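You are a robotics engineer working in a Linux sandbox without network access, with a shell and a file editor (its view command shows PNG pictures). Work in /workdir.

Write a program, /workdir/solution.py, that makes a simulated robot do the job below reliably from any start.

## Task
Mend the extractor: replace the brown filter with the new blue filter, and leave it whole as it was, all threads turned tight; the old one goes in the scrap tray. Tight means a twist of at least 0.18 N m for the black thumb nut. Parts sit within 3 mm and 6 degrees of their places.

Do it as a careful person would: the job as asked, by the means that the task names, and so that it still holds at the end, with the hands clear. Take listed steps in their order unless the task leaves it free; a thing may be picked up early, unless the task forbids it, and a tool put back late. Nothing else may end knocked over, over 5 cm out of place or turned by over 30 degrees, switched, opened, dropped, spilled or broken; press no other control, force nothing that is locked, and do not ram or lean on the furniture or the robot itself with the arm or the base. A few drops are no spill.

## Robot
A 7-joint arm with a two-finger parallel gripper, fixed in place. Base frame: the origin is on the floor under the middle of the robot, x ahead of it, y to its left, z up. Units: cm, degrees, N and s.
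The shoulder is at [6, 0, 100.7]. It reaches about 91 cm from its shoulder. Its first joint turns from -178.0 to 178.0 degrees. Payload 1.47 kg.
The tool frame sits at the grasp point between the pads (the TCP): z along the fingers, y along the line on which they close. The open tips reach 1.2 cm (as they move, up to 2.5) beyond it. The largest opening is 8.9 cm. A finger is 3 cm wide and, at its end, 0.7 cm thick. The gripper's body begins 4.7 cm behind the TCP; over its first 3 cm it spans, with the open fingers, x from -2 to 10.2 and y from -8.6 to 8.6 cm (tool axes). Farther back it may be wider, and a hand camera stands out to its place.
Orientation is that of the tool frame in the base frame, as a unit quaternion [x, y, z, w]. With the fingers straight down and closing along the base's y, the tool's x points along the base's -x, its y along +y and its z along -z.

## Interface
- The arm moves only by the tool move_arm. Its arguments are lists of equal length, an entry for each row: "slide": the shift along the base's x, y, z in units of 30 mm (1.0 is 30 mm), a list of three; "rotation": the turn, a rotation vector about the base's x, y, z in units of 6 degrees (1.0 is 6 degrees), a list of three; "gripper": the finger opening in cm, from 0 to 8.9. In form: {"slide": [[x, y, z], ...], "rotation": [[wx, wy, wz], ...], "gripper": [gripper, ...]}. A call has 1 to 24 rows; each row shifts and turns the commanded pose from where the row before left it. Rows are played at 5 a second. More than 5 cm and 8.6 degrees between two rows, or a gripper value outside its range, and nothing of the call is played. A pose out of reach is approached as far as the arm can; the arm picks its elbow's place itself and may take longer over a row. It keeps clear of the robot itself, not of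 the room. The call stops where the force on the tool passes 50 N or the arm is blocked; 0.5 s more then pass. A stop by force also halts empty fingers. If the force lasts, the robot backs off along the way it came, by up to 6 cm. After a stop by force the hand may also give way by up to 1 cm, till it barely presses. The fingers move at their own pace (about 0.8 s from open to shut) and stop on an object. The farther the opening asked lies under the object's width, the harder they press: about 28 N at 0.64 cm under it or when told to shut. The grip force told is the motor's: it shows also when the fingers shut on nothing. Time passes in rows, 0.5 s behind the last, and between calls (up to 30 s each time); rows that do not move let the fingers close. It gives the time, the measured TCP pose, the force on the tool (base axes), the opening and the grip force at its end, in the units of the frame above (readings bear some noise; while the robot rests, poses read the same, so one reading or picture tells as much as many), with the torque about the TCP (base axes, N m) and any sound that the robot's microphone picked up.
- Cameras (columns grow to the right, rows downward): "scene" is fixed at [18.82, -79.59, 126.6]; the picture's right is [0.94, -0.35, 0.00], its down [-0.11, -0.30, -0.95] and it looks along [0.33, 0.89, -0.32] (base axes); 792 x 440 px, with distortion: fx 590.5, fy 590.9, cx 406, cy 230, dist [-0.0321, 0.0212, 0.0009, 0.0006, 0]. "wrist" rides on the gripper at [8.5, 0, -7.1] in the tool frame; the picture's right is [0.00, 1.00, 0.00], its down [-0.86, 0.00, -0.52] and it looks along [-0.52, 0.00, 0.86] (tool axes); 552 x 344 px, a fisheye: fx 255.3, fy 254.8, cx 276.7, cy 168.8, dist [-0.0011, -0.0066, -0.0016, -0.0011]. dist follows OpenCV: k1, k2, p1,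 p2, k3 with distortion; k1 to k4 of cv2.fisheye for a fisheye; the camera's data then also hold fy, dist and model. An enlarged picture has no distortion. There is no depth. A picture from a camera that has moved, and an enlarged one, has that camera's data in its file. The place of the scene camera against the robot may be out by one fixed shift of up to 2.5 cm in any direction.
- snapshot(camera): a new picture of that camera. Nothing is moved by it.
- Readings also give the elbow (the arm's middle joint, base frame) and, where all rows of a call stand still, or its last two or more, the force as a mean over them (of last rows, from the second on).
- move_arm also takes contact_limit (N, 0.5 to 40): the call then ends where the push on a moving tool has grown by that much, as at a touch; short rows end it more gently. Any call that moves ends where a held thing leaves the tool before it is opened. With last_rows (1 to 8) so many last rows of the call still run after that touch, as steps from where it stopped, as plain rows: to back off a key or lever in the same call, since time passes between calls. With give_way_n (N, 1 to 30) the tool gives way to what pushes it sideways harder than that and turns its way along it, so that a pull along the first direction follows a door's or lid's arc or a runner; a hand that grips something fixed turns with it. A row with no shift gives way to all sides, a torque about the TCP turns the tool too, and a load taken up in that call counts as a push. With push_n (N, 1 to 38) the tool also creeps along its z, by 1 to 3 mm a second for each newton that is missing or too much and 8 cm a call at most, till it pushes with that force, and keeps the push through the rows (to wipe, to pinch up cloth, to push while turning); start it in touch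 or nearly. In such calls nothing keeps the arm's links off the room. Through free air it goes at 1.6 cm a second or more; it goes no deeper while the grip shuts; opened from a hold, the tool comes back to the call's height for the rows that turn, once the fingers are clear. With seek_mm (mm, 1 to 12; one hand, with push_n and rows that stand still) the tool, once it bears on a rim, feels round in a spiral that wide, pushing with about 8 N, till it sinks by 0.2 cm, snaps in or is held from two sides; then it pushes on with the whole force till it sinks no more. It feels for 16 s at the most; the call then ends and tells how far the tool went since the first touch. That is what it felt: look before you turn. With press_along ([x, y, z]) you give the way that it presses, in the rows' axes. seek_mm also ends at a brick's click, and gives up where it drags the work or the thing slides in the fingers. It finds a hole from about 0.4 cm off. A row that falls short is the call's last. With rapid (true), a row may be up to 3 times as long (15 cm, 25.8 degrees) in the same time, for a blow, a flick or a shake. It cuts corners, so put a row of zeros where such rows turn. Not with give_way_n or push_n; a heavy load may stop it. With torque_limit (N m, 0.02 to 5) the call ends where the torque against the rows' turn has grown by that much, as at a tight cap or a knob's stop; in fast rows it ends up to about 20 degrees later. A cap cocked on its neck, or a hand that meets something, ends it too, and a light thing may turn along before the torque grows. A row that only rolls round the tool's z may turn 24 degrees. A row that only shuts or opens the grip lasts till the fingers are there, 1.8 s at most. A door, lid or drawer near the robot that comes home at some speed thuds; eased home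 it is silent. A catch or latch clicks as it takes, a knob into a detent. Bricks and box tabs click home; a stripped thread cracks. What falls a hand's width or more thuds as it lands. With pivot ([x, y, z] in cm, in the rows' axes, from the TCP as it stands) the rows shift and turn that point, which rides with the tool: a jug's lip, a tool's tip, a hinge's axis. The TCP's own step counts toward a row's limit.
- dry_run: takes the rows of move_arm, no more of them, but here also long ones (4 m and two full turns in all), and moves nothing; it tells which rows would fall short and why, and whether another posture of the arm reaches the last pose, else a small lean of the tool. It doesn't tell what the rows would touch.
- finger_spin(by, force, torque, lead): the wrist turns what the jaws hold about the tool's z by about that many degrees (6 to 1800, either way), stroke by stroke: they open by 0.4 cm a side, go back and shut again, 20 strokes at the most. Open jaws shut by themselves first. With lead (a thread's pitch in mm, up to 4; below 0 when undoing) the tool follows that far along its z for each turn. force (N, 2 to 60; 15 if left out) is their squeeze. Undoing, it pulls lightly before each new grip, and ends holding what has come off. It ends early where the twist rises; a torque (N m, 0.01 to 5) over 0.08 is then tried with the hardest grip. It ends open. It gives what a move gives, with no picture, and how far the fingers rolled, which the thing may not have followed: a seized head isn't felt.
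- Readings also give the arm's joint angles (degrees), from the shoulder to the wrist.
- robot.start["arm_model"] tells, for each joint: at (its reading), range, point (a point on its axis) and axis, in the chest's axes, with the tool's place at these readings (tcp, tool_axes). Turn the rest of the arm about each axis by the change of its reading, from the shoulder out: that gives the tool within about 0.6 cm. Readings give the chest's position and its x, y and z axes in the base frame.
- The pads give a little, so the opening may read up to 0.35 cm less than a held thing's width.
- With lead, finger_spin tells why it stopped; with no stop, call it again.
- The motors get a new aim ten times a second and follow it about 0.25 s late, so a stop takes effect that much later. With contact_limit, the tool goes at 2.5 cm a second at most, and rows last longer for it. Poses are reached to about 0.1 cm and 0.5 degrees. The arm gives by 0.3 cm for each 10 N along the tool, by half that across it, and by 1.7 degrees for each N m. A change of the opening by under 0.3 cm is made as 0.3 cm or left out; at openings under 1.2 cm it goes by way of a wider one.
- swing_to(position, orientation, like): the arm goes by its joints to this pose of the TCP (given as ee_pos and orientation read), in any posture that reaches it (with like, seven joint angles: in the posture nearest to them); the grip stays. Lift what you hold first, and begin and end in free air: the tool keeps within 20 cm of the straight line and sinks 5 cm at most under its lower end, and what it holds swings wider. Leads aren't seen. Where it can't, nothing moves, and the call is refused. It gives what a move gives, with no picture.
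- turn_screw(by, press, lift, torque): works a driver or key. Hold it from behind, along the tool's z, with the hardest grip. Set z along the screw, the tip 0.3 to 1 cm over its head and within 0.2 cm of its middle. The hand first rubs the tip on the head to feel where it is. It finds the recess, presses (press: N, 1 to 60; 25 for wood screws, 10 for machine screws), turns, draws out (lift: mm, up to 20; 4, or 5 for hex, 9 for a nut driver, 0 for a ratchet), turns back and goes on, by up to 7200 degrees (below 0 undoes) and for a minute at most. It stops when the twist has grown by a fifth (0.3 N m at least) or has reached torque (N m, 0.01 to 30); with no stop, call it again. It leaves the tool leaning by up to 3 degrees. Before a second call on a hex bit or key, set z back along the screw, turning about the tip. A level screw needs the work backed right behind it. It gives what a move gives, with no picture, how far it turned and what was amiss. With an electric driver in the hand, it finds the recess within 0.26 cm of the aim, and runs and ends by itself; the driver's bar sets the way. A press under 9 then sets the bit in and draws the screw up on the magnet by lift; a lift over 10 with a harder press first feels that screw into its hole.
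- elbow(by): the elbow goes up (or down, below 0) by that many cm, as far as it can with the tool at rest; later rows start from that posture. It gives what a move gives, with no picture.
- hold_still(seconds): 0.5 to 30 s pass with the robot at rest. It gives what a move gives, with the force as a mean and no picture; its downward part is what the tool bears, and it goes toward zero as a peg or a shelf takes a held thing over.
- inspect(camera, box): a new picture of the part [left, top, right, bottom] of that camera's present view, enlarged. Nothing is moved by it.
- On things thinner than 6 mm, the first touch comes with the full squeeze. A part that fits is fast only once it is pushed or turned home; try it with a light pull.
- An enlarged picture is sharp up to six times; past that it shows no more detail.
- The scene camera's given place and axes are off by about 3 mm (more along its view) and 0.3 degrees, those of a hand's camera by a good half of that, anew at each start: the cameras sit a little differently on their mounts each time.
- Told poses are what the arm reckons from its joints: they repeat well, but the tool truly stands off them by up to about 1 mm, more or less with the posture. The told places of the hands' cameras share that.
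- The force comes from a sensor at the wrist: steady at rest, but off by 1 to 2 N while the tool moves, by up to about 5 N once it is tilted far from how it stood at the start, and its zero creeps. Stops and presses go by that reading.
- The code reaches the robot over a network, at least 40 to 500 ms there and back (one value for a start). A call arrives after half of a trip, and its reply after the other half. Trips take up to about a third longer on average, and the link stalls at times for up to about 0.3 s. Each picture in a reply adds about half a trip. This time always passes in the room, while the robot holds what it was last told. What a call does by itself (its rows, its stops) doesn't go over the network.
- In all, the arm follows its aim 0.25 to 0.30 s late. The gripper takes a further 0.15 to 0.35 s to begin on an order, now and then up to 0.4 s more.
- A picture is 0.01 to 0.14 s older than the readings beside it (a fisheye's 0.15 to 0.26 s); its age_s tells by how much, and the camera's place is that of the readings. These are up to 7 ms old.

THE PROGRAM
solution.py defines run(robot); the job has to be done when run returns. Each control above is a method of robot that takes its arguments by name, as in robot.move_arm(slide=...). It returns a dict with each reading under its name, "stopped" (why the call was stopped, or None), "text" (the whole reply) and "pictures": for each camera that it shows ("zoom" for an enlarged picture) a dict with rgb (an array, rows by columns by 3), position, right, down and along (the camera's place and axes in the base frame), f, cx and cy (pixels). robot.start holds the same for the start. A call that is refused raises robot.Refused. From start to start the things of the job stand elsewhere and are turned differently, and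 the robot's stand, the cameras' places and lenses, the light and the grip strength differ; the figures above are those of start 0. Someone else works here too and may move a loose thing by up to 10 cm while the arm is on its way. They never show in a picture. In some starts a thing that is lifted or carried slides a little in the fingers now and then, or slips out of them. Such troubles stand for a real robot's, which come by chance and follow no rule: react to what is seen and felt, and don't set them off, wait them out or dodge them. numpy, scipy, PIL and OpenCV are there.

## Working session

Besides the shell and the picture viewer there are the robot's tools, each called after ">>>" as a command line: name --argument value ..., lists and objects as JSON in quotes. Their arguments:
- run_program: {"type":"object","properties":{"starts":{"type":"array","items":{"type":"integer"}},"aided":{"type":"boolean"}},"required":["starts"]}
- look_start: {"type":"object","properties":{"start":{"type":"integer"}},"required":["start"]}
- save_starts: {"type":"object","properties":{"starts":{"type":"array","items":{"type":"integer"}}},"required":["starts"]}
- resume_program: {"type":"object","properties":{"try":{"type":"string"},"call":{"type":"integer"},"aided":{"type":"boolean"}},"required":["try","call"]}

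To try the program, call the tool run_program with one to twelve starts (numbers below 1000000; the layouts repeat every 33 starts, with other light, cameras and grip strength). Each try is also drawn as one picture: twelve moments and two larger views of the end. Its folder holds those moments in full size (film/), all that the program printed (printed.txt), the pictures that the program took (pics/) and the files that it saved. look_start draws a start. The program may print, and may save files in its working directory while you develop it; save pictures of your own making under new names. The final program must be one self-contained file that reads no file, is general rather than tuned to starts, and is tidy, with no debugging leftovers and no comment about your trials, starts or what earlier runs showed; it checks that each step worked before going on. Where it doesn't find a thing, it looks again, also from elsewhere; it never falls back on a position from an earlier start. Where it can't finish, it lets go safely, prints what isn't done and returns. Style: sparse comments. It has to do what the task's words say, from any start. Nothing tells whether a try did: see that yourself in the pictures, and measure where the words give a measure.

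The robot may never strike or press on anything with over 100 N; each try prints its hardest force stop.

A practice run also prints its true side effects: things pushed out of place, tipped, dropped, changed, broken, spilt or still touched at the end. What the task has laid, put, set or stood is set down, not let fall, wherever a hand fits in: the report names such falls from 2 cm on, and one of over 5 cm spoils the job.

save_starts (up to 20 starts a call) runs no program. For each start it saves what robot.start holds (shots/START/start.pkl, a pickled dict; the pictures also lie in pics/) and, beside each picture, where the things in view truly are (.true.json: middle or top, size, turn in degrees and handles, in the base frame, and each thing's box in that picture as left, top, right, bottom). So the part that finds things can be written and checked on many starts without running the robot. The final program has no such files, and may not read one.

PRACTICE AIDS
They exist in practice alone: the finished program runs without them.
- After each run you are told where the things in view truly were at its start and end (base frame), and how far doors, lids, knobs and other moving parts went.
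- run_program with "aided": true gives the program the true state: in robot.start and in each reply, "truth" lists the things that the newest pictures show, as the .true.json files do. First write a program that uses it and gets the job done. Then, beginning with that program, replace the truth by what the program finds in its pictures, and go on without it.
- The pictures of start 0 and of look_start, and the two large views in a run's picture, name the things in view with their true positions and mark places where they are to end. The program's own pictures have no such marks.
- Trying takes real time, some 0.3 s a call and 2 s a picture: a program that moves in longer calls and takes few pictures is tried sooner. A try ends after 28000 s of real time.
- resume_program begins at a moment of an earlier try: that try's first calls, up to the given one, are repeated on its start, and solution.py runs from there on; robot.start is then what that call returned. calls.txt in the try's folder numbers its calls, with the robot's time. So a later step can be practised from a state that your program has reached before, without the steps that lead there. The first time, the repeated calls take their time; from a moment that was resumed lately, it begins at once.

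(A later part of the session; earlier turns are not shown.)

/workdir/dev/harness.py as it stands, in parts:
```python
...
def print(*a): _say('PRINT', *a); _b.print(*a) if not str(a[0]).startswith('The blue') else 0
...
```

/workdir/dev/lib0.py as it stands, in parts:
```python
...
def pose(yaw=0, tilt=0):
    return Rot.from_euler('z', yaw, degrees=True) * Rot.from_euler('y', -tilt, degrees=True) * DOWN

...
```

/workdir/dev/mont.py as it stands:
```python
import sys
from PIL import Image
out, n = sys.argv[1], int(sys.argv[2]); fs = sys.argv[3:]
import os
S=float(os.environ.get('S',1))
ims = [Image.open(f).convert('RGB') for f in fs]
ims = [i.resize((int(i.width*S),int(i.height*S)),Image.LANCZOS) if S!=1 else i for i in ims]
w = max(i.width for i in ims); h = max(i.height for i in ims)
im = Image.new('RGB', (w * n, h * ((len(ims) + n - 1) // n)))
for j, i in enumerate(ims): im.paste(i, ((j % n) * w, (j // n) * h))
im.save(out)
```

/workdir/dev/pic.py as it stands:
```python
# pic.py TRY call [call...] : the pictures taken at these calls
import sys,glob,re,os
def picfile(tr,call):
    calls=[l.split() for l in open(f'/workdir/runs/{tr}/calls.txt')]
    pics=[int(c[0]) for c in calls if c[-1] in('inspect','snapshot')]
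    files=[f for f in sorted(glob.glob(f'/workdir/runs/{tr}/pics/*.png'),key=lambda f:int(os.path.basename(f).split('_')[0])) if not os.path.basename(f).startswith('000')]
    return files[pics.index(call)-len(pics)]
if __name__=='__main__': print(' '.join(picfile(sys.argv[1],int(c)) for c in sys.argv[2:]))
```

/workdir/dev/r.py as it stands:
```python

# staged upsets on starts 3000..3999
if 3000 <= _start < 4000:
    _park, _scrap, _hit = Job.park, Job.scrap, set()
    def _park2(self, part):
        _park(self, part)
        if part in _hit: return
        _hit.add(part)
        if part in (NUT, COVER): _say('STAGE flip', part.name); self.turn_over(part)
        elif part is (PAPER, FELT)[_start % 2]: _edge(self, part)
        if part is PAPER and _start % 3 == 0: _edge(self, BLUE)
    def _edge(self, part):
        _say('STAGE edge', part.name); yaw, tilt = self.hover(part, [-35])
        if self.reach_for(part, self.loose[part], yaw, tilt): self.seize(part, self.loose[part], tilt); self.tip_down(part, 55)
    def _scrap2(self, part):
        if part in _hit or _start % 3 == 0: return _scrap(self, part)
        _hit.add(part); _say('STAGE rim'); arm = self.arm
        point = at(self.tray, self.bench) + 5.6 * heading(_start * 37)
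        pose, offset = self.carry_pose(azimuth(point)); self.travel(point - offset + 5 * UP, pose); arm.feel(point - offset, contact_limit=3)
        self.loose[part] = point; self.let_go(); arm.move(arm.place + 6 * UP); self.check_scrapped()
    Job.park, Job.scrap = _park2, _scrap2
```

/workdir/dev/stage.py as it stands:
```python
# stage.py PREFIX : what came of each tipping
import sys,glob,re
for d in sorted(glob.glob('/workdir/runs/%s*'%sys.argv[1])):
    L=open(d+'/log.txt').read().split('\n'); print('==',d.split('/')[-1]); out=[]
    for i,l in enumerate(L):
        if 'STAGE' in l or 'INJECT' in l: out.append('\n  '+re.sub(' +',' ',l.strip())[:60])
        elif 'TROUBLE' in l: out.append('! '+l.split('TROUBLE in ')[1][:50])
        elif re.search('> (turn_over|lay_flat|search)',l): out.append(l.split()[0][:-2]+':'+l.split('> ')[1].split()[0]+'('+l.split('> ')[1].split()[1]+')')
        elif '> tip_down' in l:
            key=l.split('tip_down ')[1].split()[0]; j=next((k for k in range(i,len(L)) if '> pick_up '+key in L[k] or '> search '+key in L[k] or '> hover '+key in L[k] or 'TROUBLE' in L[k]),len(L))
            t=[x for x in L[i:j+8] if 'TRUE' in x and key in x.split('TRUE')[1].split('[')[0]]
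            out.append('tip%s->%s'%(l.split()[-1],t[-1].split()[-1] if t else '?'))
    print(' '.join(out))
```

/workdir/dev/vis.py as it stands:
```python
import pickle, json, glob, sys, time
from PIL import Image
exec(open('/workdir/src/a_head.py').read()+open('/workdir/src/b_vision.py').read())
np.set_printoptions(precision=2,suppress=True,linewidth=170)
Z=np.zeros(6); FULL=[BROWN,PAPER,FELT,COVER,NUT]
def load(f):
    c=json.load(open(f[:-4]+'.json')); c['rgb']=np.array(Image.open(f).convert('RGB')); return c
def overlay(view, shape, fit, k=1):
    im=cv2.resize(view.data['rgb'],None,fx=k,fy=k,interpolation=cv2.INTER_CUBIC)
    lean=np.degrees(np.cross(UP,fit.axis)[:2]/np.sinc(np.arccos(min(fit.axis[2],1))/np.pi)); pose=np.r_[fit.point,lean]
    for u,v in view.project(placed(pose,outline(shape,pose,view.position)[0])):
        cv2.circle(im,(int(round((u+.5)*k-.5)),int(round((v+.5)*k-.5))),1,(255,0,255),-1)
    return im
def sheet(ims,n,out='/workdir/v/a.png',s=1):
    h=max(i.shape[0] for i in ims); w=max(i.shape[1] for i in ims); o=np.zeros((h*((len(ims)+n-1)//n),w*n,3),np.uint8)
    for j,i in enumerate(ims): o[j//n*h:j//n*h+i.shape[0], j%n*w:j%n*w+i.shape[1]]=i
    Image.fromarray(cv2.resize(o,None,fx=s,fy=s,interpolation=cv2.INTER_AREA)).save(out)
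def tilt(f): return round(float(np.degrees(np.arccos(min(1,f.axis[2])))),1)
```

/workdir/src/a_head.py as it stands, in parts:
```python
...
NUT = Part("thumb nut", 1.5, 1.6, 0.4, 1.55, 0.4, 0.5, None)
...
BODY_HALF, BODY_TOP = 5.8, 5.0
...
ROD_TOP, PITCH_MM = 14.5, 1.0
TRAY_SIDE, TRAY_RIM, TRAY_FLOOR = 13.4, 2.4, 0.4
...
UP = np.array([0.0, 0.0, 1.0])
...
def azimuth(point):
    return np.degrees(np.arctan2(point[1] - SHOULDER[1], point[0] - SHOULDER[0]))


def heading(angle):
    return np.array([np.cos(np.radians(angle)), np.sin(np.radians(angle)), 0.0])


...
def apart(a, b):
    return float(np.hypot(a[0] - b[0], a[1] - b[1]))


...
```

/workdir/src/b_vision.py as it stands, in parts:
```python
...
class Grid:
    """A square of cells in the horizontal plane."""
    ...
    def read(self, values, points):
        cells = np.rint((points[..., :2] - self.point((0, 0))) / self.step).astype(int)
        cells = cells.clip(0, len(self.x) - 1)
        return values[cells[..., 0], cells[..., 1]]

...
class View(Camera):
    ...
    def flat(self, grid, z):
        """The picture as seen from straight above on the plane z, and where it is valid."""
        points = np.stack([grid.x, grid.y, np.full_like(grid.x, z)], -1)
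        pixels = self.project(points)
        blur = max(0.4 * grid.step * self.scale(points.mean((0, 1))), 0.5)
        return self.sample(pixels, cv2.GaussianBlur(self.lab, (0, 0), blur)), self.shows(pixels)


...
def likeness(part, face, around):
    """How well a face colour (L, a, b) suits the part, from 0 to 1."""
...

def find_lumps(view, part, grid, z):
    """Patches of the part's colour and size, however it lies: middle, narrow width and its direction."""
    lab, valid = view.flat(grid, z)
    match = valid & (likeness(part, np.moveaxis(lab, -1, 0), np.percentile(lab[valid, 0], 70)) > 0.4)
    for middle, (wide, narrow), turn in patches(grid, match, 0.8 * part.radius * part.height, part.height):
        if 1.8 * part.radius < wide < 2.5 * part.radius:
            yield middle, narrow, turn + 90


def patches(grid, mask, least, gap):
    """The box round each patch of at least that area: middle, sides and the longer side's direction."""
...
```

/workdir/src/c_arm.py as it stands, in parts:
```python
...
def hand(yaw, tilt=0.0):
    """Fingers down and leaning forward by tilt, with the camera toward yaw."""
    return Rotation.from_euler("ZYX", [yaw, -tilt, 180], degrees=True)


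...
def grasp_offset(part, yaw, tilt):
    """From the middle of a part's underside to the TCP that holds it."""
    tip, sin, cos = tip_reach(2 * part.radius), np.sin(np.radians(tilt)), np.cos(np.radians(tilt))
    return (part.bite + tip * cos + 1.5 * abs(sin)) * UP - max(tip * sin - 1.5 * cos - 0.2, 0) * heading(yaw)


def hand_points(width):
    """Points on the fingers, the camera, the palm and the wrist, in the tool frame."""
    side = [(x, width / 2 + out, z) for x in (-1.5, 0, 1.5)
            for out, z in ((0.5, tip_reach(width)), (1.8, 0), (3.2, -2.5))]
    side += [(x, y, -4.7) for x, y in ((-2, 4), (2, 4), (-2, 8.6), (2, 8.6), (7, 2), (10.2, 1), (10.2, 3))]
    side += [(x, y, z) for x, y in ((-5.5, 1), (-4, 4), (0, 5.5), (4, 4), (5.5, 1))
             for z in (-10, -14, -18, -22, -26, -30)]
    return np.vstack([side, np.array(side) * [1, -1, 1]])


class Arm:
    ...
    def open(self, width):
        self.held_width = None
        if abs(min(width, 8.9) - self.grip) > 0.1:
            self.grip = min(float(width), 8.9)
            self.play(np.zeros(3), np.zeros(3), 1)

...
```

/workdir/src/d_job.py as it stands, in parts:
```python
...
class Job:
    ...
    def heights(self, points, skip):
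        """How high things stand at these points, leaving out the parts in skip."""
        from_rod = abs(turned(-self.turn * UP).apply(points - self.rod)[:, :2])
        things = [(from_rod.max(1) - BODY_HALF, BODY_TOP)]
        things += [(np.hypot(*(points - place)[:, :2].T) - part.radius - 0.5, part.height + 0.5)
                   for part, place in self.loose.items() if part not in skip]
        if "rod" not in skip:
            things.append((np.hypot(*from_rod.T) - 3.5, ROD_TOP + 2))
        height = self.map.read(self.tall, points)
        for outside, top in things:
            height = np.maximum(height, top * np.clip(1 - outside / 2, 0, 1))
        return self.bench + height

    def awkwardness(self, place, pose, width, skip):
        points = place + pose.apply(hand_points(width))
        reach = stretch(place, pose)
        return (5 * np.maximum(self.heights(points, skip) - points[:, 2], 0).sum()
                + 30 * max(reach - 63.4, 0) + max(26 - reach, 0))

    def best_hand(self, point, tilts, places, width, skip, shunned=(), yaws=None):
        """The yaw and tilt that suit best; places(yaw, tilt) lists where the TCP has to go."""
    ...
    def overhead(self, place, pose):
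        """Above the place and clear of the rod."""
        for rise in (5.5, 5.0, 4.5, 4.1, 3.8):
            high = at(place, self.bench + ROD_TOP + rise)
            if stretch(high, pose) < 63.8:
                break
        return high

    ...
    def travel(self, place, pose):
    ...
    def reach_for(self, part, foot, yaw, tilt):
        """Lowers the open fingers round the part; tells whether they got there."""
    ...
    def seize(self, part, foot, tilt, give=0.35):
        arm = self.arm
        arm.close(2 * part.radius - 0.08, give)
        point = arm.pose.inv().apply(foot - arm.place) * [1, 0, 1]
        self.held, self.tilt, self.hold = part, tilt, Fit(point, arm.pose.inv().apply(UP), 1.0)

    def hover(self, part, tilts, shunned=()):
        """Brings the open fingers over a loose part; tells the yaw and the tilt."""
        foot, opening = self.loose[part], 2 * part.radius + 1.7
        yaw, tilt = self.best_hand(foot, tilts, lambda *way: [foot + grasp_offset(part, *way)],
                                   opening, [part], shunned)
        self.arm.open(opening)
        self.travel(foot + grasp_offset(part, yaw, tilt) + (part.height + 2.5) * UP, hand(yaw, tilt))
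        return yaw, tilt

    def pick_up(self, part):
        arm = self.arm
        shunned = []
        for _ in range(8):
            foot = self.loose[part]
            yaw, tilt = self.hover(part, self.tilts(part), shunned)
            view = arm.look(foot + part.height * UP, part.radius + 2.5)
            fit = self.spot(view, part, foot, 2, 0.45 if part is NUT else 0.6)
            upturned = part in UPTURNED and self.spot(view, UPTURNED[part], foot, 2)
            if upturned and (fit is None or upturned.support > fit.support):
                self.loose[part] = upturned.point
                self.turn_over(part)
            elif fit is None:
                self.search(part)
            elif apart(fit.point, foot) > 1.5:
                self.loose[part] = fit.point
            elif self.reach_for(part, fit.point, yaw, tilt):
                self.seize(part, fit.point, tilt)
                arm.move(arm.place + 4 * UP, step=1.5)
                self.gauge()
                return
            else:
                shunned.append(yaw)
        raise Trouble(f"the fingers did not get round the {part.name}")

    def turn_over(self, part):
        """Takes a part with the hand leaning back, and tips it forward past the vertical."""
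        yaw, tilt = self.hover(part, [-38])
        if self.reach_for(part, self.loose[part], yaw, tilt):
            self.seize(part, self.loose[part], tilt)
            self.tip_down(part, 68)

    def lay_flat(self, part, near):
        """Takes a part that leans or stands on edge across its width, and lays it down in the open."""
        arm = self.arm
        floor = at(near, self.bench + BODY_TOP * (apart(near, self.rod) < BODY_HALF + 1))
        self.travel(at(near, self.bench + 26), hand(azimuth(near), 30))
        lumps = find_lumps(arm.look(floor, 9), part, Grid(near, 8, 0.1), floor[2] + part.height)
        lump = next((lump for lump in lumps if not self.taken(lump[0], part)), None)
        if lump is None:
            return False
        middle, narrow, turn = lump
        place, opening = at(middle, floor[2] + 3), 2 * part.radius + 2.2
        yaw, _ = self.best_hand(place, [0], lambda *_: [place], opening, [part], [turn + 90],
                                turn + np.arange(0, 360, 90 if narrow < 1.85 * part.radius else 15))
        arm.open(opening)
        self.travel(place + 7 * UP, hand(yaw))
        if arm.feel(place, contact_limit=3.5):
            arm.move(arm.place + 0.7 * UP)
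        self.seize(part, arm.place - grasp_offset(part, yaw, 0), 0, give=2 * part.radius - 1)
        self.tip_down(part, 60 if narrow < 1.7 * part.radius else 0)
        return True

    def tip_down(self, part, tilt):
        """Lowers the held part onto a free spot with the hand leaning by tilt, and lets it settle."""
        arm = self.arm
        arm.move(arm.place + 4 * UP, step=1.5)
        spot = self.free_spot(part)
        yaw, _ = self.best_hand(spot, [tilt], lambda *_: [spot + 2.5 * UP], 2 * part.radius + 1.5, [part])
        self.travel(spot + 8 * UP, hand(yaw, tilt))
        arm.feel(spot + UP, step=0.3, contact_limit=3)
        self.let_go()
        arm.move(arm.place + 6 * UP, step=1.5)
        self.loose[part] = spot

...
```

>>> resume_program --try "020_start3001" --call 1

```text
start 3001: the program ran to its end; ended at 22 s after 10 calls; force stops 0; side effects: none; picture: runs/024_start3001/film.png
truly, at the start (base frame, cm): white fume extractor middle [58.2, 45.5, 81.3], turned -97.0 degrees; blue filter middle [63.4, 63.1, 75.7], turned -59.0 degrees; pleated paper filter middle [58.2, 45.5, 83.4], turned -97.0 degrees; green felt filter middle [58.2, 45.5, 85.4], turned -97.0 degrees; grey filter cover middle [58.2, 45.5, 86.7], turned -97.0 degrees; black thumb nut middle [58.2, 45.5, 88.1], turned -97.0 degrees; brown filter middle [58.2, 45.5, 80.9], turned -97.0 degrees; scrap tray top [59.1, 13.2, 74.4], turned -88.0 degrees
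truly, at the end (base frame, cm): white fume extractor middle [58.2, 45.5, 81.3], turned -97.0 degrees; blue filter middle [63.4, 63.1, 75.7], turned -59.0 degrees; pleated paper filter middle [58.2, 45.5, 83.4], turned -97.0 degrees; green felt filter middle [58.2, 45.5, 85.4], turned -97.0 degrees; grey filter cover middle [58.2, 45.5, 86.7], turned -97.0 degrees; black thumb nut middle [58.2, 45.5, 88.1], turned -97.0 degrees; brown filter middle [58.2, 45.5, 80.9], turned -97.0 degrees; scrap tray top [59.1, 13.2, 74.4], turned -88.0 degrees; scrap tray middle [59.1, 13.2, 75.2], turned -88.0 degrees
[18.7, 65.7, 25.4, 26.5, -3.1, 123.0, 33.7] 64.89523598711807
would fall short: row 12 (row 12: the arm can't take that pose from this posture; short by 0.6 cm and 7.0 degrees; another posture of the arm reaches the last pose)
['time_s: 19.7', 'ee_pos: [59.62, 26.47, 93.6]', 'joint angles: [44.5, 12.8, -28.3, 126.4, -63.8, -9.7, 71.0]', 'elbow: [15.61, 6.0, 128.19]', "out of reach, approached as far as the arm can: row 12 (row 12: the arm can't take that pose from this posture; short by 0.6 cm and 7.0 degrees)", "joints allow a turn about the tool's z of: [330.0, -360.0]"]
3001 calls 9 sim 22.1 done False troubles 0 []
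```

```bash
cd /workdir && python3 - <<'EOF'
def sub(f, a, b):
    s = open(f).read(); assert s.count(a) == 1, (f, a, s.count(a)); open(f, 'w').write(s.replace(a, b))
H, V, A, J = 'src/a_head.py', 'src/b_vision.py', 'src/c_arm.py', 'src/d_job.py'
sub(A, '''def hand_points(width):
    """Points on the fingers, the camera, the palm and the wrist, in the tool frame."""
''', '''def wrist_points(place, pose):
    """Points on the underside of the wrist joint, which lies off the tool's axis on the robot's side."""
    axis = pose.apply(UP)
    flange = place - 24.7 * axis
    aside = np.cross(axis, np.cross(axis, heading(azimuth(flange))))
    ball = [-UP] + [0.7 * (heading(angle) - UP) for angle in range(0, 360, 60)]
    return flange + 7.6 * aside / np.linalg.norm(aside) + 6.5 * np.array(ball)


def hand_points(width):
    """Points on the fingers, the camera, the palm and its shaft, in the tool frame."""
''')
sub(J, "        points = place + pose.apply(hand_points(width))\n", "        points = np.vstack([place + pose.apply(hand_points(width)), wrist_points(place, pose)])\n")
sub(J, '''        foot, opening = self.loose[part], 2 * part.radius + 1.7
        yaw, tilt = self.best_hand(foot, tilts, lambda *way: [foot + grasp_offset(part, *way)],
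                                   opening, [part], shunned)
''', '''        foot, opening = self.loose[part], 2 * part.radius + 1.7

        def places(yaw, tilt):
            return [foot + grasp_offset(part, yaw, tilt), self.overhead(foot, hand(yaw, tilt))]

        yaw, tilt = self.best_hand(foot, tilts, places, opening, [part], shunned)
''')
sub(J, '''        yaw, _ = self.best_hand(spot, [tilt], lambda *_: [spot + 2.5 * UP], 2 * part.radius + 1.5, [part])
        self.travel(spot + 8 * UP, hand(yaw, tilt))
''', '''        # Leaning sideways keeps the wrist off the bench and well bent.
        yaw, _ = self.best_hand(spot, [tilt], lambda *_: [spot + 2.2 * UP], 2 * part.radius + 1.5, [part],
                                [azimuth(spot)])
        self.travel(self.overhead(spot, hand(yaw)), hand(yaw))
        self.travel(spot + 8 * UP, hand(yaw, tilt))
''')
EOF
cat > dev/t.py <<'EOF'
exec(''.join(open('/workdir/src/'+f).read() for f in('a_head.py','b_vision.py','c_arm.py')))
np.set_printoptions(precision=1,suppress=True)
print(wrist_points(np.array([22.5,39.7,113.1]),hand(66,0))[0]+6.5*UP, wrist_points(np.array([54.57,43.01,77.47]),hand(41,68.7))[0], wrist_points(np.array([54.57,43.01,76.2]),hand(100,68.7))[0])
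EOF
python3 dev/t.py; dev/build.sh dev dev/r.py
```

```text
[ 19.6  32.7 137.8] [35.3 25.9 72.9] [51.1 18.8 78.2]
```

>>> run_program --starts '[3036,3004,3005,3006,3007,3008]' --aided true

```text
start 3036: the program ran to its end; ended at 983 s after 363 calls; force stops 0; side effects: none; picture: runs/025_start3036/film.png
truly, at the start (base frame, cm): white fume extractor middle [57.5, 25.5, 81.3], turned -56.0 degrees; blue filter middle [49.8, 61.9, 75.7], turned -83.0 degrees; pleated paper filter middle [57.5, 25.5, 83.4], turned -56.0 degrees; green felt filter middle [57.5, 25.5, 85.4], turned -56.0 degrees; grey filter cover middle [57.5, 25.5, 86.7], turned -56.0 degrees; black thumb nut middle [57.5, 25.5, 88.1], turned -56.0 degrees; brown filter middle [57.5, 25.5, 80.9], turned -56.0 degrees; scrap tray top [53.8, 4.7, 74.4], turned -107.0 degrees; scrap tray middle [53.8, 4.7, 75.2], turned -107.0 degrees
truly, at the end (base frame, cm): white fume extractor middle [57.5, 25.5, 81.3], turned -56.0 degrees; blue filter middle [57.5, 25.4, 80.9], turned 157.0 degrees; pleated paper filter middle [57.5, 25.5, 83.4], turned -48.0 degrees; green felt filter middle [57.5, 25.5, 85.4], turned -55.0 degrees; grey filter cover middle [57.5, 25.5, 86.7], turned -55.0 degrees; black thumb nut middle [57.5, 25.5, 88.1], turned -67.0 degrees; brown filter middle [54.1, 4.7, 75.7], turned -77.0 degrees; scrap tray top [53.8, 4.7, 74.4], turned -107.0 degrees; scrap tray middle [53.8, 4.7, 75.2], turned -107.0 degrees; extractor leaflet middle [83.7, 29.6, 87.3], turned -73.0 degrees
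3036 calls 363 sim 983.4 done True troubles 0 []

start 3004: the program ran to its end; ended at 1130 s after 387 calls; force stops 0; side effects: none; picture: runs/025_start3004/film.png
truly, at the start (base frame, cm): white fume extractor middle [57.9, 22.4, 81.3], turned -89.0 degrees; blue filter middle [49.2, 46.2, 75.7], turned -106.0 degrees; pleated paper filter middle [57.9, 22.4, 83.4], turned -89.0 degrees; green felt filter middle [57.9, 22.4, 85.4], turned -89.0 degrees; grey filter cover middle [57.9, 22.4, 86.7], turned -89.0 degrees; black thumb nut middle [57.9, 22.4, 88.1], turned -89.0 degrees; brown filter middle [57.9, 22.4, 80.9], turned -89.0 degrees; scrap tray top [49.8, -2.3, 74.4], turned -99.0 degrees; scrap tray middle [49.8, -2.3, 75.2], turned -99.0 degrees
truly, at the end (base frame, cm): white fume extractor middle [57.9, 22.4, 81.3], turned -89.0 degrees; blue filter middle [58.0, 22.5, 80.9], turned -129.0 degrees; pleated paper filter middle [58.0, 22.5, 83.4], turned 177.0 degrees; green felt filter middle [58.0, 22.5, 85.4], turned -89.0 degrees; grey filter cover middle [58.0, 22.5, 86.7], turned -81.0 degrees; black thumb nut middle [57.9, 22.4, 88.1], turned 61.0 degrees; brown filter middle [49.7, -1.6, 75.7], turned 154.0 degrees; scrap tray top [49.6, -1.7, 74.4], turned -97.0 degrees; scrap tray middle [49.6, -1.7, 75.2], turned -97.0 degrees
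3004 calls 387 sim 1129.6 done True troubles 2 ['517:the brown filter is not in the scrap tray']

start 3005: the program ran to its end; ended at 1159 s after 465 calls; force stops 0; side effects: none; picture: runs/025_start3005/film.png
truly, at the start (base frame, cm): white fume extractor middle [49.7, 30.2, 81.3], turned -84.0 degrees; blue filter middle [49.6, 64.6, 75.7], turned -114.0 degrees; pleated paper filter middle [49.7, 30.2, 83.4], turned -84.0 degrees; green felt filter middle [49.7, 30.2, 85.4], turned -84.0 degrees; grey filter cover middle [49.7, 30.2, 86.7], turned -84.0 degrees; black thumb nut middle [49.7, 30.2, 88.1], turned -84.0 degrees; brown filter middle [49.7, 30.2, 80.9], turned -84.0 degrees; scrap tray top [45.6, 10.7, 74.4], turned -74.0 degrees; scrap tray middle [45.6, 10.7, 75.2], turned -74.0 degrees; spares tray middle [49.6, 64.6, 74.6], turned -114.0 degrees
truly, at the end (base frame, cm): white fume extractor middle [49.7, 30.2, 81.3], turned -84.0 degrees; blue filter middle [49.7, 30.3, 80.9], turned -135.0 degrees; pleated paper filter middle [49.8, 30.2, 83.4], turned -88.0 degrees; green felt filter middle [49.7, 30.2, 85.4], turned -125.0 degrees; grey filter cover middle [49.7, 30.2, 86.7], turned -125.0 degrees; black thumb nut middle [49.7, 30.2, 88.1], turned -137.0 degrees; brown filter middle [45.7, 10.9, 75.7], turned -26.0 degrees; scrap tray top [45.6, 10.7, 74.4], turned -74.0 degrees; scrap tray middle [45.6, 10.7, 75.2], turned -74.0 degrees; extractor leaflet middle [78.0, 33.9, 87.3], turned -90.0 degrees
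3005 calls 465 sim 1158.9 done True troubles 2 ['934:the part slipped out of the fingers']

start 3006: the program ran to its end; ended at 1078 s after 392 calls; force stops 0; side effects: none; picture: runs/025_start3006/film.png
truly, at the start (base frame, cm): white fume extractor middle [48.6, 37.7, 81.3], turned -122.0 degrees; blue filter middle [49.3, 67.4, 75.7], turned -94.0 degrees; pleated paper filter middle [48.6, 37.7, 83.4], turned -122.0 degrees; green felt filter middle [48.6, 37.7, 85.4], turned -122.0 degrees; grey filter cover middle [48.6, 37.7, 86.7], turned -122.0 degrees; black thumb nut middle [48.6, 37.7, 88.1], turned -122.0 degrees; brown filter middle [48.6, 37.7, 80.9], turned -122.0 degrees; scrap tray top [54.1, 18.8, 74.4], turned -90.0 degrees
truly, at the end (base frame, cm): white fume extractor middle [48.7, 37.6, 81.3], turned -121.0 degrees; blue filter middle [48.7, 37.6, 80.9], turned -171.0 degrees; pleated paper filter middle [48.7, 37.7, 83.4], turned -34.0 degrees; green felt filter middle [48.7, 37.7, 85.4], turned -127.0 degrees; grey filter cover middle [48.7, 37.7, 86.7], turned -122.0 degrees; black thumb nut middle [48.7, 37.6, 88.1], turned -101.0 degrees; brown filter middle [54.2, 18.7, 75.7], turned -143.0 degrees; scrap tray top [54.1, 18.8, 74.4], turned -90.0 degrees; scrap tray middle [54.1, 18.8, 75.2], turned -90.0 degrees; extractor leaflet middle [80.4, 34.5, 87.3], turned -96.0 degrees
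3006 calls 392 sim 1077.7 done True troubles 1 ['772:the part slipped out of the fingers']

start 3007: the program ran to its end; ended at 1119 s after 401 calls; force stops 0; side effects: none; picture: runs/025_start3007/film.png
truly, at the start (base frame, cm): white fume extractor middle [48.1, 41.4, 81.3], turned -146.0 degrees; blue filter middle [52.9, 62.6, 75.7], turned -81.0 degrees; pleated paper filter middle [48.1, 41.4, 83.4], turned -146.0 degrees; green felt filter middle [48.1, 41.4, 85.4], turned -146.0 degrees; grey filter cover middle [48.1, 41.4, 86.7], turned -146.0 degrees; black thumb nut middle [48.1, 41.4, 88.1], turned -146.0 degrees; brown filter middle [48.1, 41.4, 80.9], turned -146.0 degrees; scrap tray top [55.3, 7.8, 74.4], turned -95.0 degrees
truly, at the end (base frame, cm): white fume extractor middle [48.1, 41.4, 81.3], turned -146.0 degrees; blue filter middle [48.1, 41.4, 80.9], turned -89.0 degrees; pleated paper filter middle [48.1, 41.4, 83.4], turned -147.0 degrees; green felt filter middle [48.1, 41.5, 85.4], turned 114.0 degrees; grey filter cover middle [48.0, 41.4, 86.7], turned -147.0 degrees; black thumb nut middle [48.1, 41.4, 88.1], turned -63.0 degrees; brown filter middle [55.4, 7.7, 75.7], turned 53.0 degrees; scrap tray top [55.3, 7.8, 74.4], turned -95.0 degrees; scrap tray middle [55.3, 7.8, 75.2], turned -95.0 degrees
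3007 calls 401 sim 1119.1 done True troubles 1 ['522:the brown filter is not in the scrap tray']

start 3008: the program ran to its end; ended at 1191 s after 406 calls; force stops 0; side effects: none; picture: runs/025_start3008/film.png
truly, at the start (base frame, cm): white fume extractor middle [43.4, 28.3, 81.3], turned -84.0 degrees; blue filter middle [47.2, 60.3, 75.7], turned -58.0 degrees; pleated paper filter middle [43.4, 28.3, 83.4], turned -84.0 degrees; green felt filter middle [43.4, 28.3, 85.4], turned -84.0 degrees; grey filter cover middle [43.4, 28.3, 86.7], turned -84.0 degrees; black thumb nut middle [43.4, 28.3, 88.1], turned -84.0 degrees; brown filter middle [43.4, 28.3, 80.9], turned -84.0 degrees; scrap tray top [46.1, 5.9, 74.4], turned -79.0 degrees; scrap tray middle [46.1, 5.9, 75.2], turned -79.0 degrees
truly, at the end (base frame, cm): white fume extractor middle [43.4, 28.2, 81.3], turned -83.0 degrees; blue filter middle [43.4, 28.2, 80.9], turned -116.0 degrees; pleated paper filter middle [43.4, 28.2, 83.4], turned 88.0 degrees; green felt filter middle [43.4, 28.2, 85.4], turned -84.0 degrees; grey filter cover middle [43.4, 28.2, 86.7], turned -93.0 degrees; black thumb nut middle [43.4, 28.2, 88.1], turned -132.0 degrees; brown filter middle [46.0, 6.0, 75.7], turned -155.0 degrees; scrap tray top [46.1, 5.9, 74.4], turned -79.0 degrees; scrap tray middle [46.1, 5.9, 75.2], turned -79.0 degrees; extractor leaflet middle [76.0, 29.4, 87.3], turned -83.0 degrees
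3008 calls 406 sim 1190.9 done True troubles 1 ['570:the brown filter is not in the scrap tray']
```

```bash
cd /workdir && python3 dev/stage.py 025 | cut -c1-420; grep -c PRESS runs/025*/log.txt | tr '\n' ' '; for s in 3004 3005 3006; do grep -n "TROUBLE.*slipped" -B5 runs/025_start$s/log.txt | grep "#\|TROUBLE\|>" | cut -c1-170; done
```

```text
== 025_start3004

  242.5 STAGE flip thumb nut 242:turn_over(thumb) ! turn_over the fingers closed to 0.0 cm instead of  266:search(thumb) 
  307.2 STAGE flip cover 307:turn_over(cover) tip68->180 
  427.2 STAGE edge paper filter tip55->90 
  497.5 STAGE rim ! check_scrapped the brown filter is not in the scra 520:search(brown) 523:lay_flat(brown) tip0->0 674:search(paper) 680:lay_flat(paper) tip60->180 816:turn_over(cover) tip68->0
== 025_start3005

  243.1 STAGE flip thumb nut 243:turn_over(thumb) tip68->90 
  313.6 STAGE flip cover 313:turn_over(cover) tip68->180 
  387.3 STAGE edge felt filter tip55->90 
  488.6 STAGE rim ! check_scrapped the brown filter is not in the scra 507:search(brown) 508:lay_flat(brown) tip0->0 673:search(felt) 677:lay_flat(felt) tip60->180 762:turn_over(cover) tip68->0 813:search(cover) 858:search(thumb) 862:lay_flat(thumb) tip0->90 910:search(thumb) 915:lay_flat(thumb) tip0->0 ! tip_down the part slipped out of the fingers 939:search(thumb)
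== 025_start3006

  239.2 STAGE flip thumb nut 239:turn_over(thumb) tip68->0 
  324.8 STAGE flip cover 324:turn_over(cover) 
  416.6 STAGE edge paper filter tip55->90 
  461.5 STAGE edge blue filter tip55->90 565:search(blue) 570:lay_flat(blue) tip60->180 666:search(paper) 670:lay_flat(paper) 674:lay_flat(paper) tip60->180 ! measure_rod the part slipped out of the fingers 774:search(felt) 855:search(thumb)
== 025_start3007

  257.1 STAGE flip thumb nut 257:turn_over(thumb) tip68->0 
  330.5 STAGE flip cover 330:turn_over(cover) tip68->180 
  403.3 STAGE edge felt filter tip55->90 
  504.6 STAGE rim ! check_scrapped the brown filter is not in the scra 524:search(brown) 525:lay_flat(brown) tip0->0 694:search(felt) 698:lay_flat(felt) tip60->0 798:turn_over(cover) tip68->0 881:search(thumb)
== 025_start3008

  270.8 STAGE flip thumb nut 270:turn_over(thumb) tip68->0 
  350.8 STAGE flip cover 350:turn_over(cover) tip68->180 
  475.2 STAGE edge paper filter tip55->90 
  550.4 STAGE rim ! check_scrapped the brown filter is not in the scra 573:search(brown) 575:lay_flat(brown) tip0->0 727:search(paper) 734:lay_flat(paper) tip60->180 869:turn_over(cover) tip68->0 965:search(thumb)
== 025_start3036

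  233.0 STAGE flip thumb nut 233:turn_over(thumb) tip68->0 
  303.2 STAGE flip cover 303:turn_over(cover) 
  383.5 STAGE edge paper filter tip55->90 
  422.7 STAGE edge blue filter tip55->90 519:search(blue) 523:lay_flat(blue) tip60->180 614:search(paper) 618:lay_flat(paper) tip60->180 763:search(thumb)
runs/025_start3004/log.txt:0 runs/025_start3005/log.txt:0 runs/025_start3006/log.txt:0 runs/025_start3007/log.txt:0 runs/025_start3008/log.txt:0 runs/025_start3036/log.txt:0 1154- 932.8         #428 move  [47.42 47.43 77.09] y14 t-0.2 F [-0.2, 0.1, 0.4] Tz 0.02 w 2.51 j3/7 -5.7 31.9 
1156- 932.8         > tip_down thumb nut 0
1157- 934.3           #429 move  [47.38 47.39 81.09] y14 t-0.2 F [0.0, 0.0, 0.1] Tz 0.01 w 1.59 j3/7 -5.8 32.3 
1159: 934.3         ! TROUBLE in tip_down the part slipped out of the fingers
802- 769.6     > over_rod felt filter
804- 769.6       > measure_rod 41.52 0
805- 772.5         #307 move  [67.5  -4.96 93.98] y-5 t0.2 F [-0.4, -1.1, 0.3] Tz 0.01 w 1.21 j3/7 -23.7 -7.4 STOP row 8: the held thing left the tool
807: 772.5       ! TROUBLE in measure_rod the part slipped out of the fingers
```

```bash
cd /workdir && for s in 3006 3036; do awk '/STAGE flip cover/{f=1} f{print} /< reach_for/{if(f)exit}' runs/025_start$s/log.txt | grep "#\|> reach" | tail -5 | cut -c1-170; done; awk '/STAGE flip thumb/{f=1} f{print} /TROUBLE/{if(f)exit}' runs/025_start3004/log.txt | grep "#\|> reach\|TRUE" | tail -5 | cut -c1-170; grep -n "> lay_flat thumb" -A5 runs/025_start3005/log.txt | grep "inspect\|lay_flat" | cut -c1-100;  S=0.7 python3 dev/mont.py v/a.png 3 $(python3 dev/pic.py 025_start3005 $(grep "> lay_flat thumb" -A6 runs/025_start3005/log.txt | grep -o "#[0-9]* inspect" | tr -dc '0-9\n'))
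```

```text
 336.5       #87 move {'contact_limit': 6} [37.59 24.98 80.5 ] y-2 t-38.1 F [0.1, 0.3, -0.1] Tz 0.02 w 7.56 j3/7 20.2 27.0 
 336.5     > reach_for cover [37.57 24.99 73.99] -1.63 -38
 337.6       #88 move  [37.59 24.97 80.46] y-2 t-37.7 F [0.2, 0.4, 0.0] Tz 0.02 w 7.56 j3/7 20.2 26.8 
 340.2       #89 move {'contact_limit': 3.5} [37.59 25.04 77.11] y-2 t-37.6 F [0.0, 0.1, 0.0] Tz 0.01 w 7.56 j3/7 19.5 26.4 STOP row 9: contact
 341.5       #90 move  [37.56 24.97 81.19] y-2 t-37.6 F [-0.1, 0.4, -0.3] Tz 0.03 w 7.56 j3/7 20.2 26.8 
 313.5       #81 move {'contact_limit': 6} [39.99 17.56 80.49] y38 t-38.1 F [0.6, -0.1, -0.7] Tz -0.04 w 7.53 j3/7 6.9 -3.0 
 313.5     > reach_for cover [40.07 17.54 74.02] 37.24 -38
 314.5       #82 move  [40.11 17.53 80.49] y37 t-37.5 F [0.7, -0.1, -1.0] Tz -0.04 w 7.53 j3/7 6.8 -3.0 
 316.1       #83 move {'contact_limit': 3.5} [40.12 17.53 79.08] y37 t-37.4 F [0.4, -0.4, -0.6] Tz -0.05 w 7.53 j3/7 6.8 -2.7 STOP row 5: contact
 317.3       #84 move  [40.06 17.52 83.08] y37 t-37.8 F [0.8, -0.2, -0.9] Tz -0.07 w 7.53 j3/7 7.1 -3.2 
 253.9             TRUE black thumb nut [34.1 13.1 74.8] yaw 97.0 tilt 0
 253.9     > reach_for thumb nut [42.09 15.01 74.  ] -17.42 -38
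 255.3       #45 move  [42.09 15.03 81.56] y-18 t-38.0 F [0.7, 0.3, -0.9] Tz 0.04 w 4.51 j3/7 12.0 23.6 
 258.2       #46 move {'contact_limit': 3.5} [42.05 15.03 77.33] y-18 t-38.0 F [0.6, 0.2, -0.8] Tz 0.03 w 4.51 j3/7 11.5 22.6 
 260.7     #47 move  [42.05 15.03 77.34] y-18 t-38.0 F [0.6, 0.3, -0.9] Tz 0.04 w 0.0 j3/7 11.6 22.6 
1053: 862.7       > lay_flat thumb nut [50.5 48.6]
1055- 867.5         #388 inspect {'box': [214, 128, 340, 254]}
1145: 915.0       > lay_flat thumb nut [47.2 47.4]
1147- 919.8         #422 inspect {'box': [215, 128, 340, 254]}
```

View /workdir/v/a.png

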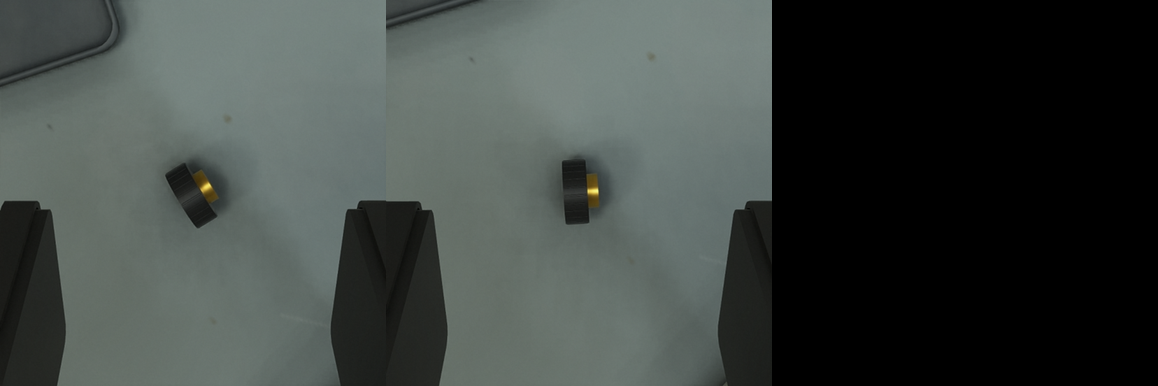

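```bash
cd /workdir && python3 - <<'EOF'
def sub(f, a, b):
    s = open(f).read(); assert s.count(a) == 1, (f, a, s.count(a)); open(f, 'w').write(s.replace(a, b))
H, V, A, J = 'src/a_head.py', 'src/b_vision.py', 'src/c_arm.py', 'src/d_job.py'
sub(V, '''    match = valid & (likeness(part, np.moveaxis(lab, -1, 0), np.percentile(lab[valid, 0], 70)) > 0.4)
''', '''    shade = 0.72 * np.percentile(lab[valid, 0], 70)
    match = valid & (likeness(part, np.moveaxis(lab, -1, 0), shade) > 0.4)
''')
sub(V, "patches(grid, match, 0.8 * part.radius * part.height, part.height)", "patches(grid, match, 0.8 * part.radius * part.height, part.height)")
sub(A, '''    side += [(x, y, -4.7) for x, y in ((-2, 4), (2, 4), (-2, 8.6), (2, 8.6), (7, 2), (10.2, 1), (10.2, 3))]
''', '''    side += [(x, y, -4.7) for x, y in ((-2, 4), (2, 4), (-2, 8.6), (2, 8.6), (7, 2), (10.2, 1), (10.2, 3))]
    side += [(11, 2, -7), (11, 2, -9.5)]
''')
sub(J, '''        things = [(from_rod.max(1) - BODY_HALF, BODY_TOP)]
        things += [(np.hypot(*(points - place)[:, :2].T) - part.radius - 0.5, part.height + 0.5)
                   for part, place in self.loose.items() if part not in skip]
        if "rod" not in skip:
            things.append((np.hypot(*from_rod.T) - 3.5, ROD_TOP + 2))
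''', '''        discs = [(place, part.radius + 0.5, part.height + 0.5) for part, place in self.loose.items()
                 if part not in skip]
        discs.append((self.tray, 0.6 * TRAY_SIDE, TRAY_RIM))
        if "rod" not in skip:
            discs.append((self.rod, 3.5, ROD_TOP + 2))
        things = [(np.hypot(*(points[:, :2] - middle[:2]).T) - radius, top) for middle, radius, top in discs]
        things.append((from_rod.max(1) - BODY_HALF, BODY_TOP))
''')
sub(J, "                self.turn_over(part)\n", "                self.turn_over(part, shunned)\n")
sub(J, '''    def turn_over(self, part):''', '''    def turn_over(self, part, shunned):''')
sub(J, '''        yaw, tilt = self.hover(part, [-38])
        if self.reach_for(part, self.loose[part], yaw, tilt):
            self.seize(part, self.loose[part], tilt)
            self.tip_down(part, 68)
''', '''        yaw, tilt = self.hover(part, [-38], shunned)
        if self.reach_for(part, self.loose[part], yaw, tilt):
            self.seize(part, self.loose[part], tilt)
            self.tip_down(part, 68)
        else:
            shunned.append(yaw)
''')
EOF
sed -i 's/self.turn_over(part)$/self.turn_over(part, [])/' dev/r.py
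cat > dev/t.py <<'EOF'
exec(open('/workdir/dev/vis.py').read())
sys.path.insert(0,'/workdir/dev'); from pic import picfile
for tr,c,p in (('025_start3005',388,(50.5,48.6)),('025_start3005',422,(47.2,47.4)),('018_start1009',41,(45.5,27.2)),('018_start1009',36,(45.5,27.2))):
    v=View(load(picfile(tr,c)),Z); print(c,list(find_lumps(v,NUT,Grid(p,8,.1) if c!=36 else Grid(p,32,.2),75.6)))
import re
L=open('runs/025_start3005/log.txt').read()
for c in re.findall(r'> search thumb.*?#(\d+) snapshot',L,re.S):
    print(c,[(m.round(1),round(n,1)) for m,n,t in find_lumps(View(load(picfile('025_start3005',int(c))),Z),NUT,Grid((50,48),32,.2),75.6)])
EOF
python3 dev/t.py
```

```text
388 [(array([50.87, 48.45]), 2.219388484954834, 170.53765106201172)]
422 [(array([47.48, 47.28]), 1.9600023031234741, 143.13019180297852)]
41 [(array([45.7, 27.1]), 2.7463014125823975, 264.2893829345703)]
36 []
378 [(array([50.6, 48.6]), 1.5), (array([76.2, 38. ]), 2.4)]
412 [(array([47.2, 47.6]), 1.1), (array([76.2, 38. ]), 2.4)]
434 [(array([76.3, 38. ]), 2.6)]
```

```bash
cd /workdir && sed -i 's/if 1.8 \* part.radius < wide < 2.5 \* part.radius:/if 1.6 * part.radius < wide < 2.5 * part.radius:/' src/b_vision.py && python3 dev/t.py; sed -i 's/shade = 0.72/shade = 0.76/' src/b_vision.py && python3 dev/t.py
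```

```text
388 [(array([50.87, 48.45]), 2.219388484954834, 170.53765106201172)]
422 [(array([47.48, 47.28]), 1.9600023031234741, 143.13019180297852)]
41 [(array([45.7, 27.1]), 2.7463014125823975, 264.2893829345703)]
36 []
378 [(array([50.6, 48.6]), 1.5), (array([76.2, 38. ]), 2.4)]
412 [(array([47.2, 47.6]), 1.1), (array([76.2, 38. ]), 2.4)]
434 [(array([76.3, 38. ]), 2.6)]
388 [(array([50.9 , 48.44]), 2.3180270195007324, 170.53765106201172)]
422 [(array([47.5 , 47.28]), 2.13559627532959, 146.30976486206055)]
41 [(array([45.7 , 27.15]), 2.8999991416931152, 90.0)]
36 []
378 [(array([50.4, 48.6]), 1.6), (array([74.9, 51.1]), 1.2), (array([76.2, 38. ]), 2.4)]
412 [(array([47.1, 47.6]), 1.3), (array([74.9, 51. ]), 1.1), (array([76.2, 38.1]), 2.4)]
434 [(array([75., 51.]), 1.2), (array([76.3, 38. ]), 2.6)]
```

```bash
cd /workdir && cat > dev/t2.py <<'EOF'
exec(open('/workdir/dev/vis.py').read())
sys.path.insert(0,'/workdir/dev'); from pic import picfile
v=View(load(picfile('018_start1009',36)),Z); g=Grid((45.5,27.2),32,.2); lab,valid=v.flat(g,75.6); L=np.percentile(lab[valid,0],70); print(L)
ims=[cv2.resize((cv2.cvtColor(lab,cv2.COLOR_Lab2RGB)*255).astype(np.uint8)[120:200,120:200],None,fx=4,fy=4)]
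for k in (1,.85,.76):
    m=valid&(likeness(NUT,np.moveaxis(lab,-1,0),k*L)>0.4); ims.append(cv2.resize(np.dstack([m*255]*3).astype(np.uint8)[120:200,120:200],None,fx=4,fy=4))
    print(k,[(p.round(1),np.round(s,1)) for p,s,t in patches(g,m,1,1.6) if apart(p,(45.5,27.2))<4])
sheet(ims,4)
EOF
python3 dev/t2.py
```

```text
46.545048
1 [(array([45.6, 27.1]), array([3., 3.]))]
0.85 [(array([45.6, 27.2]), array([2.7, 2.7]))]
0.76 [(array([45.8, 26.6]), array([2.5, 1.2]))]
```

View /workdir/v/a.png

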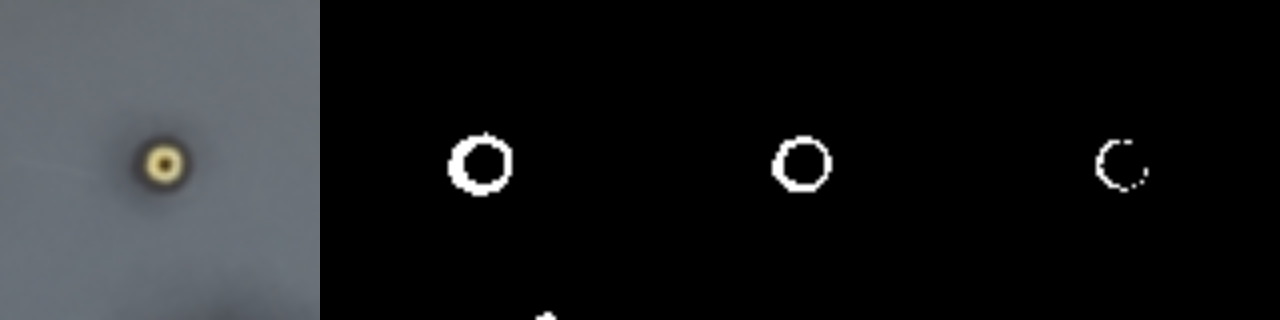

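```bash
cd /workdir && python3 - <<'EOF'
def sub(f, a, b):
    s = open(f).read(); assert s.count(a) == 1, (f, a, s.count(a)); open(f, 'w').write(s.replace(a, b))
H, V, A, J = 'src/a_head.py', 'src/b_vision.py', 'src/c_arm.py', 'src/d_job.py'
sub(V, '''    shade = 0.76 * np.percentile(lab[valid, 0], 70)
    match = valid & (likeness(part, np.moveaxis(lab, -1, 0), shade) > 0.4)
''', '''    around = shade * np.percentile(lab[valid, 0], 70)
    match = valid & (likeness(part, np.moveaxis(lab, -1, 0), around) > 0.4)
''')
sub(V, "def find_lumps(view, part, grid, z):", "def find_lumps(view, part, grid, z, shade=1.0):")
sub(J, "Grid(near, 8, 0.1), floor[2] + part.height)", "Grid(near, 8, 0.1), floor[2] + part.height, shade=0.72)")
EOF
dev/build.sh dev dev/r.py; awk 'length>120{print FILENAME": "FNR": "length}' src/*.py
```

```text
(no output)
```

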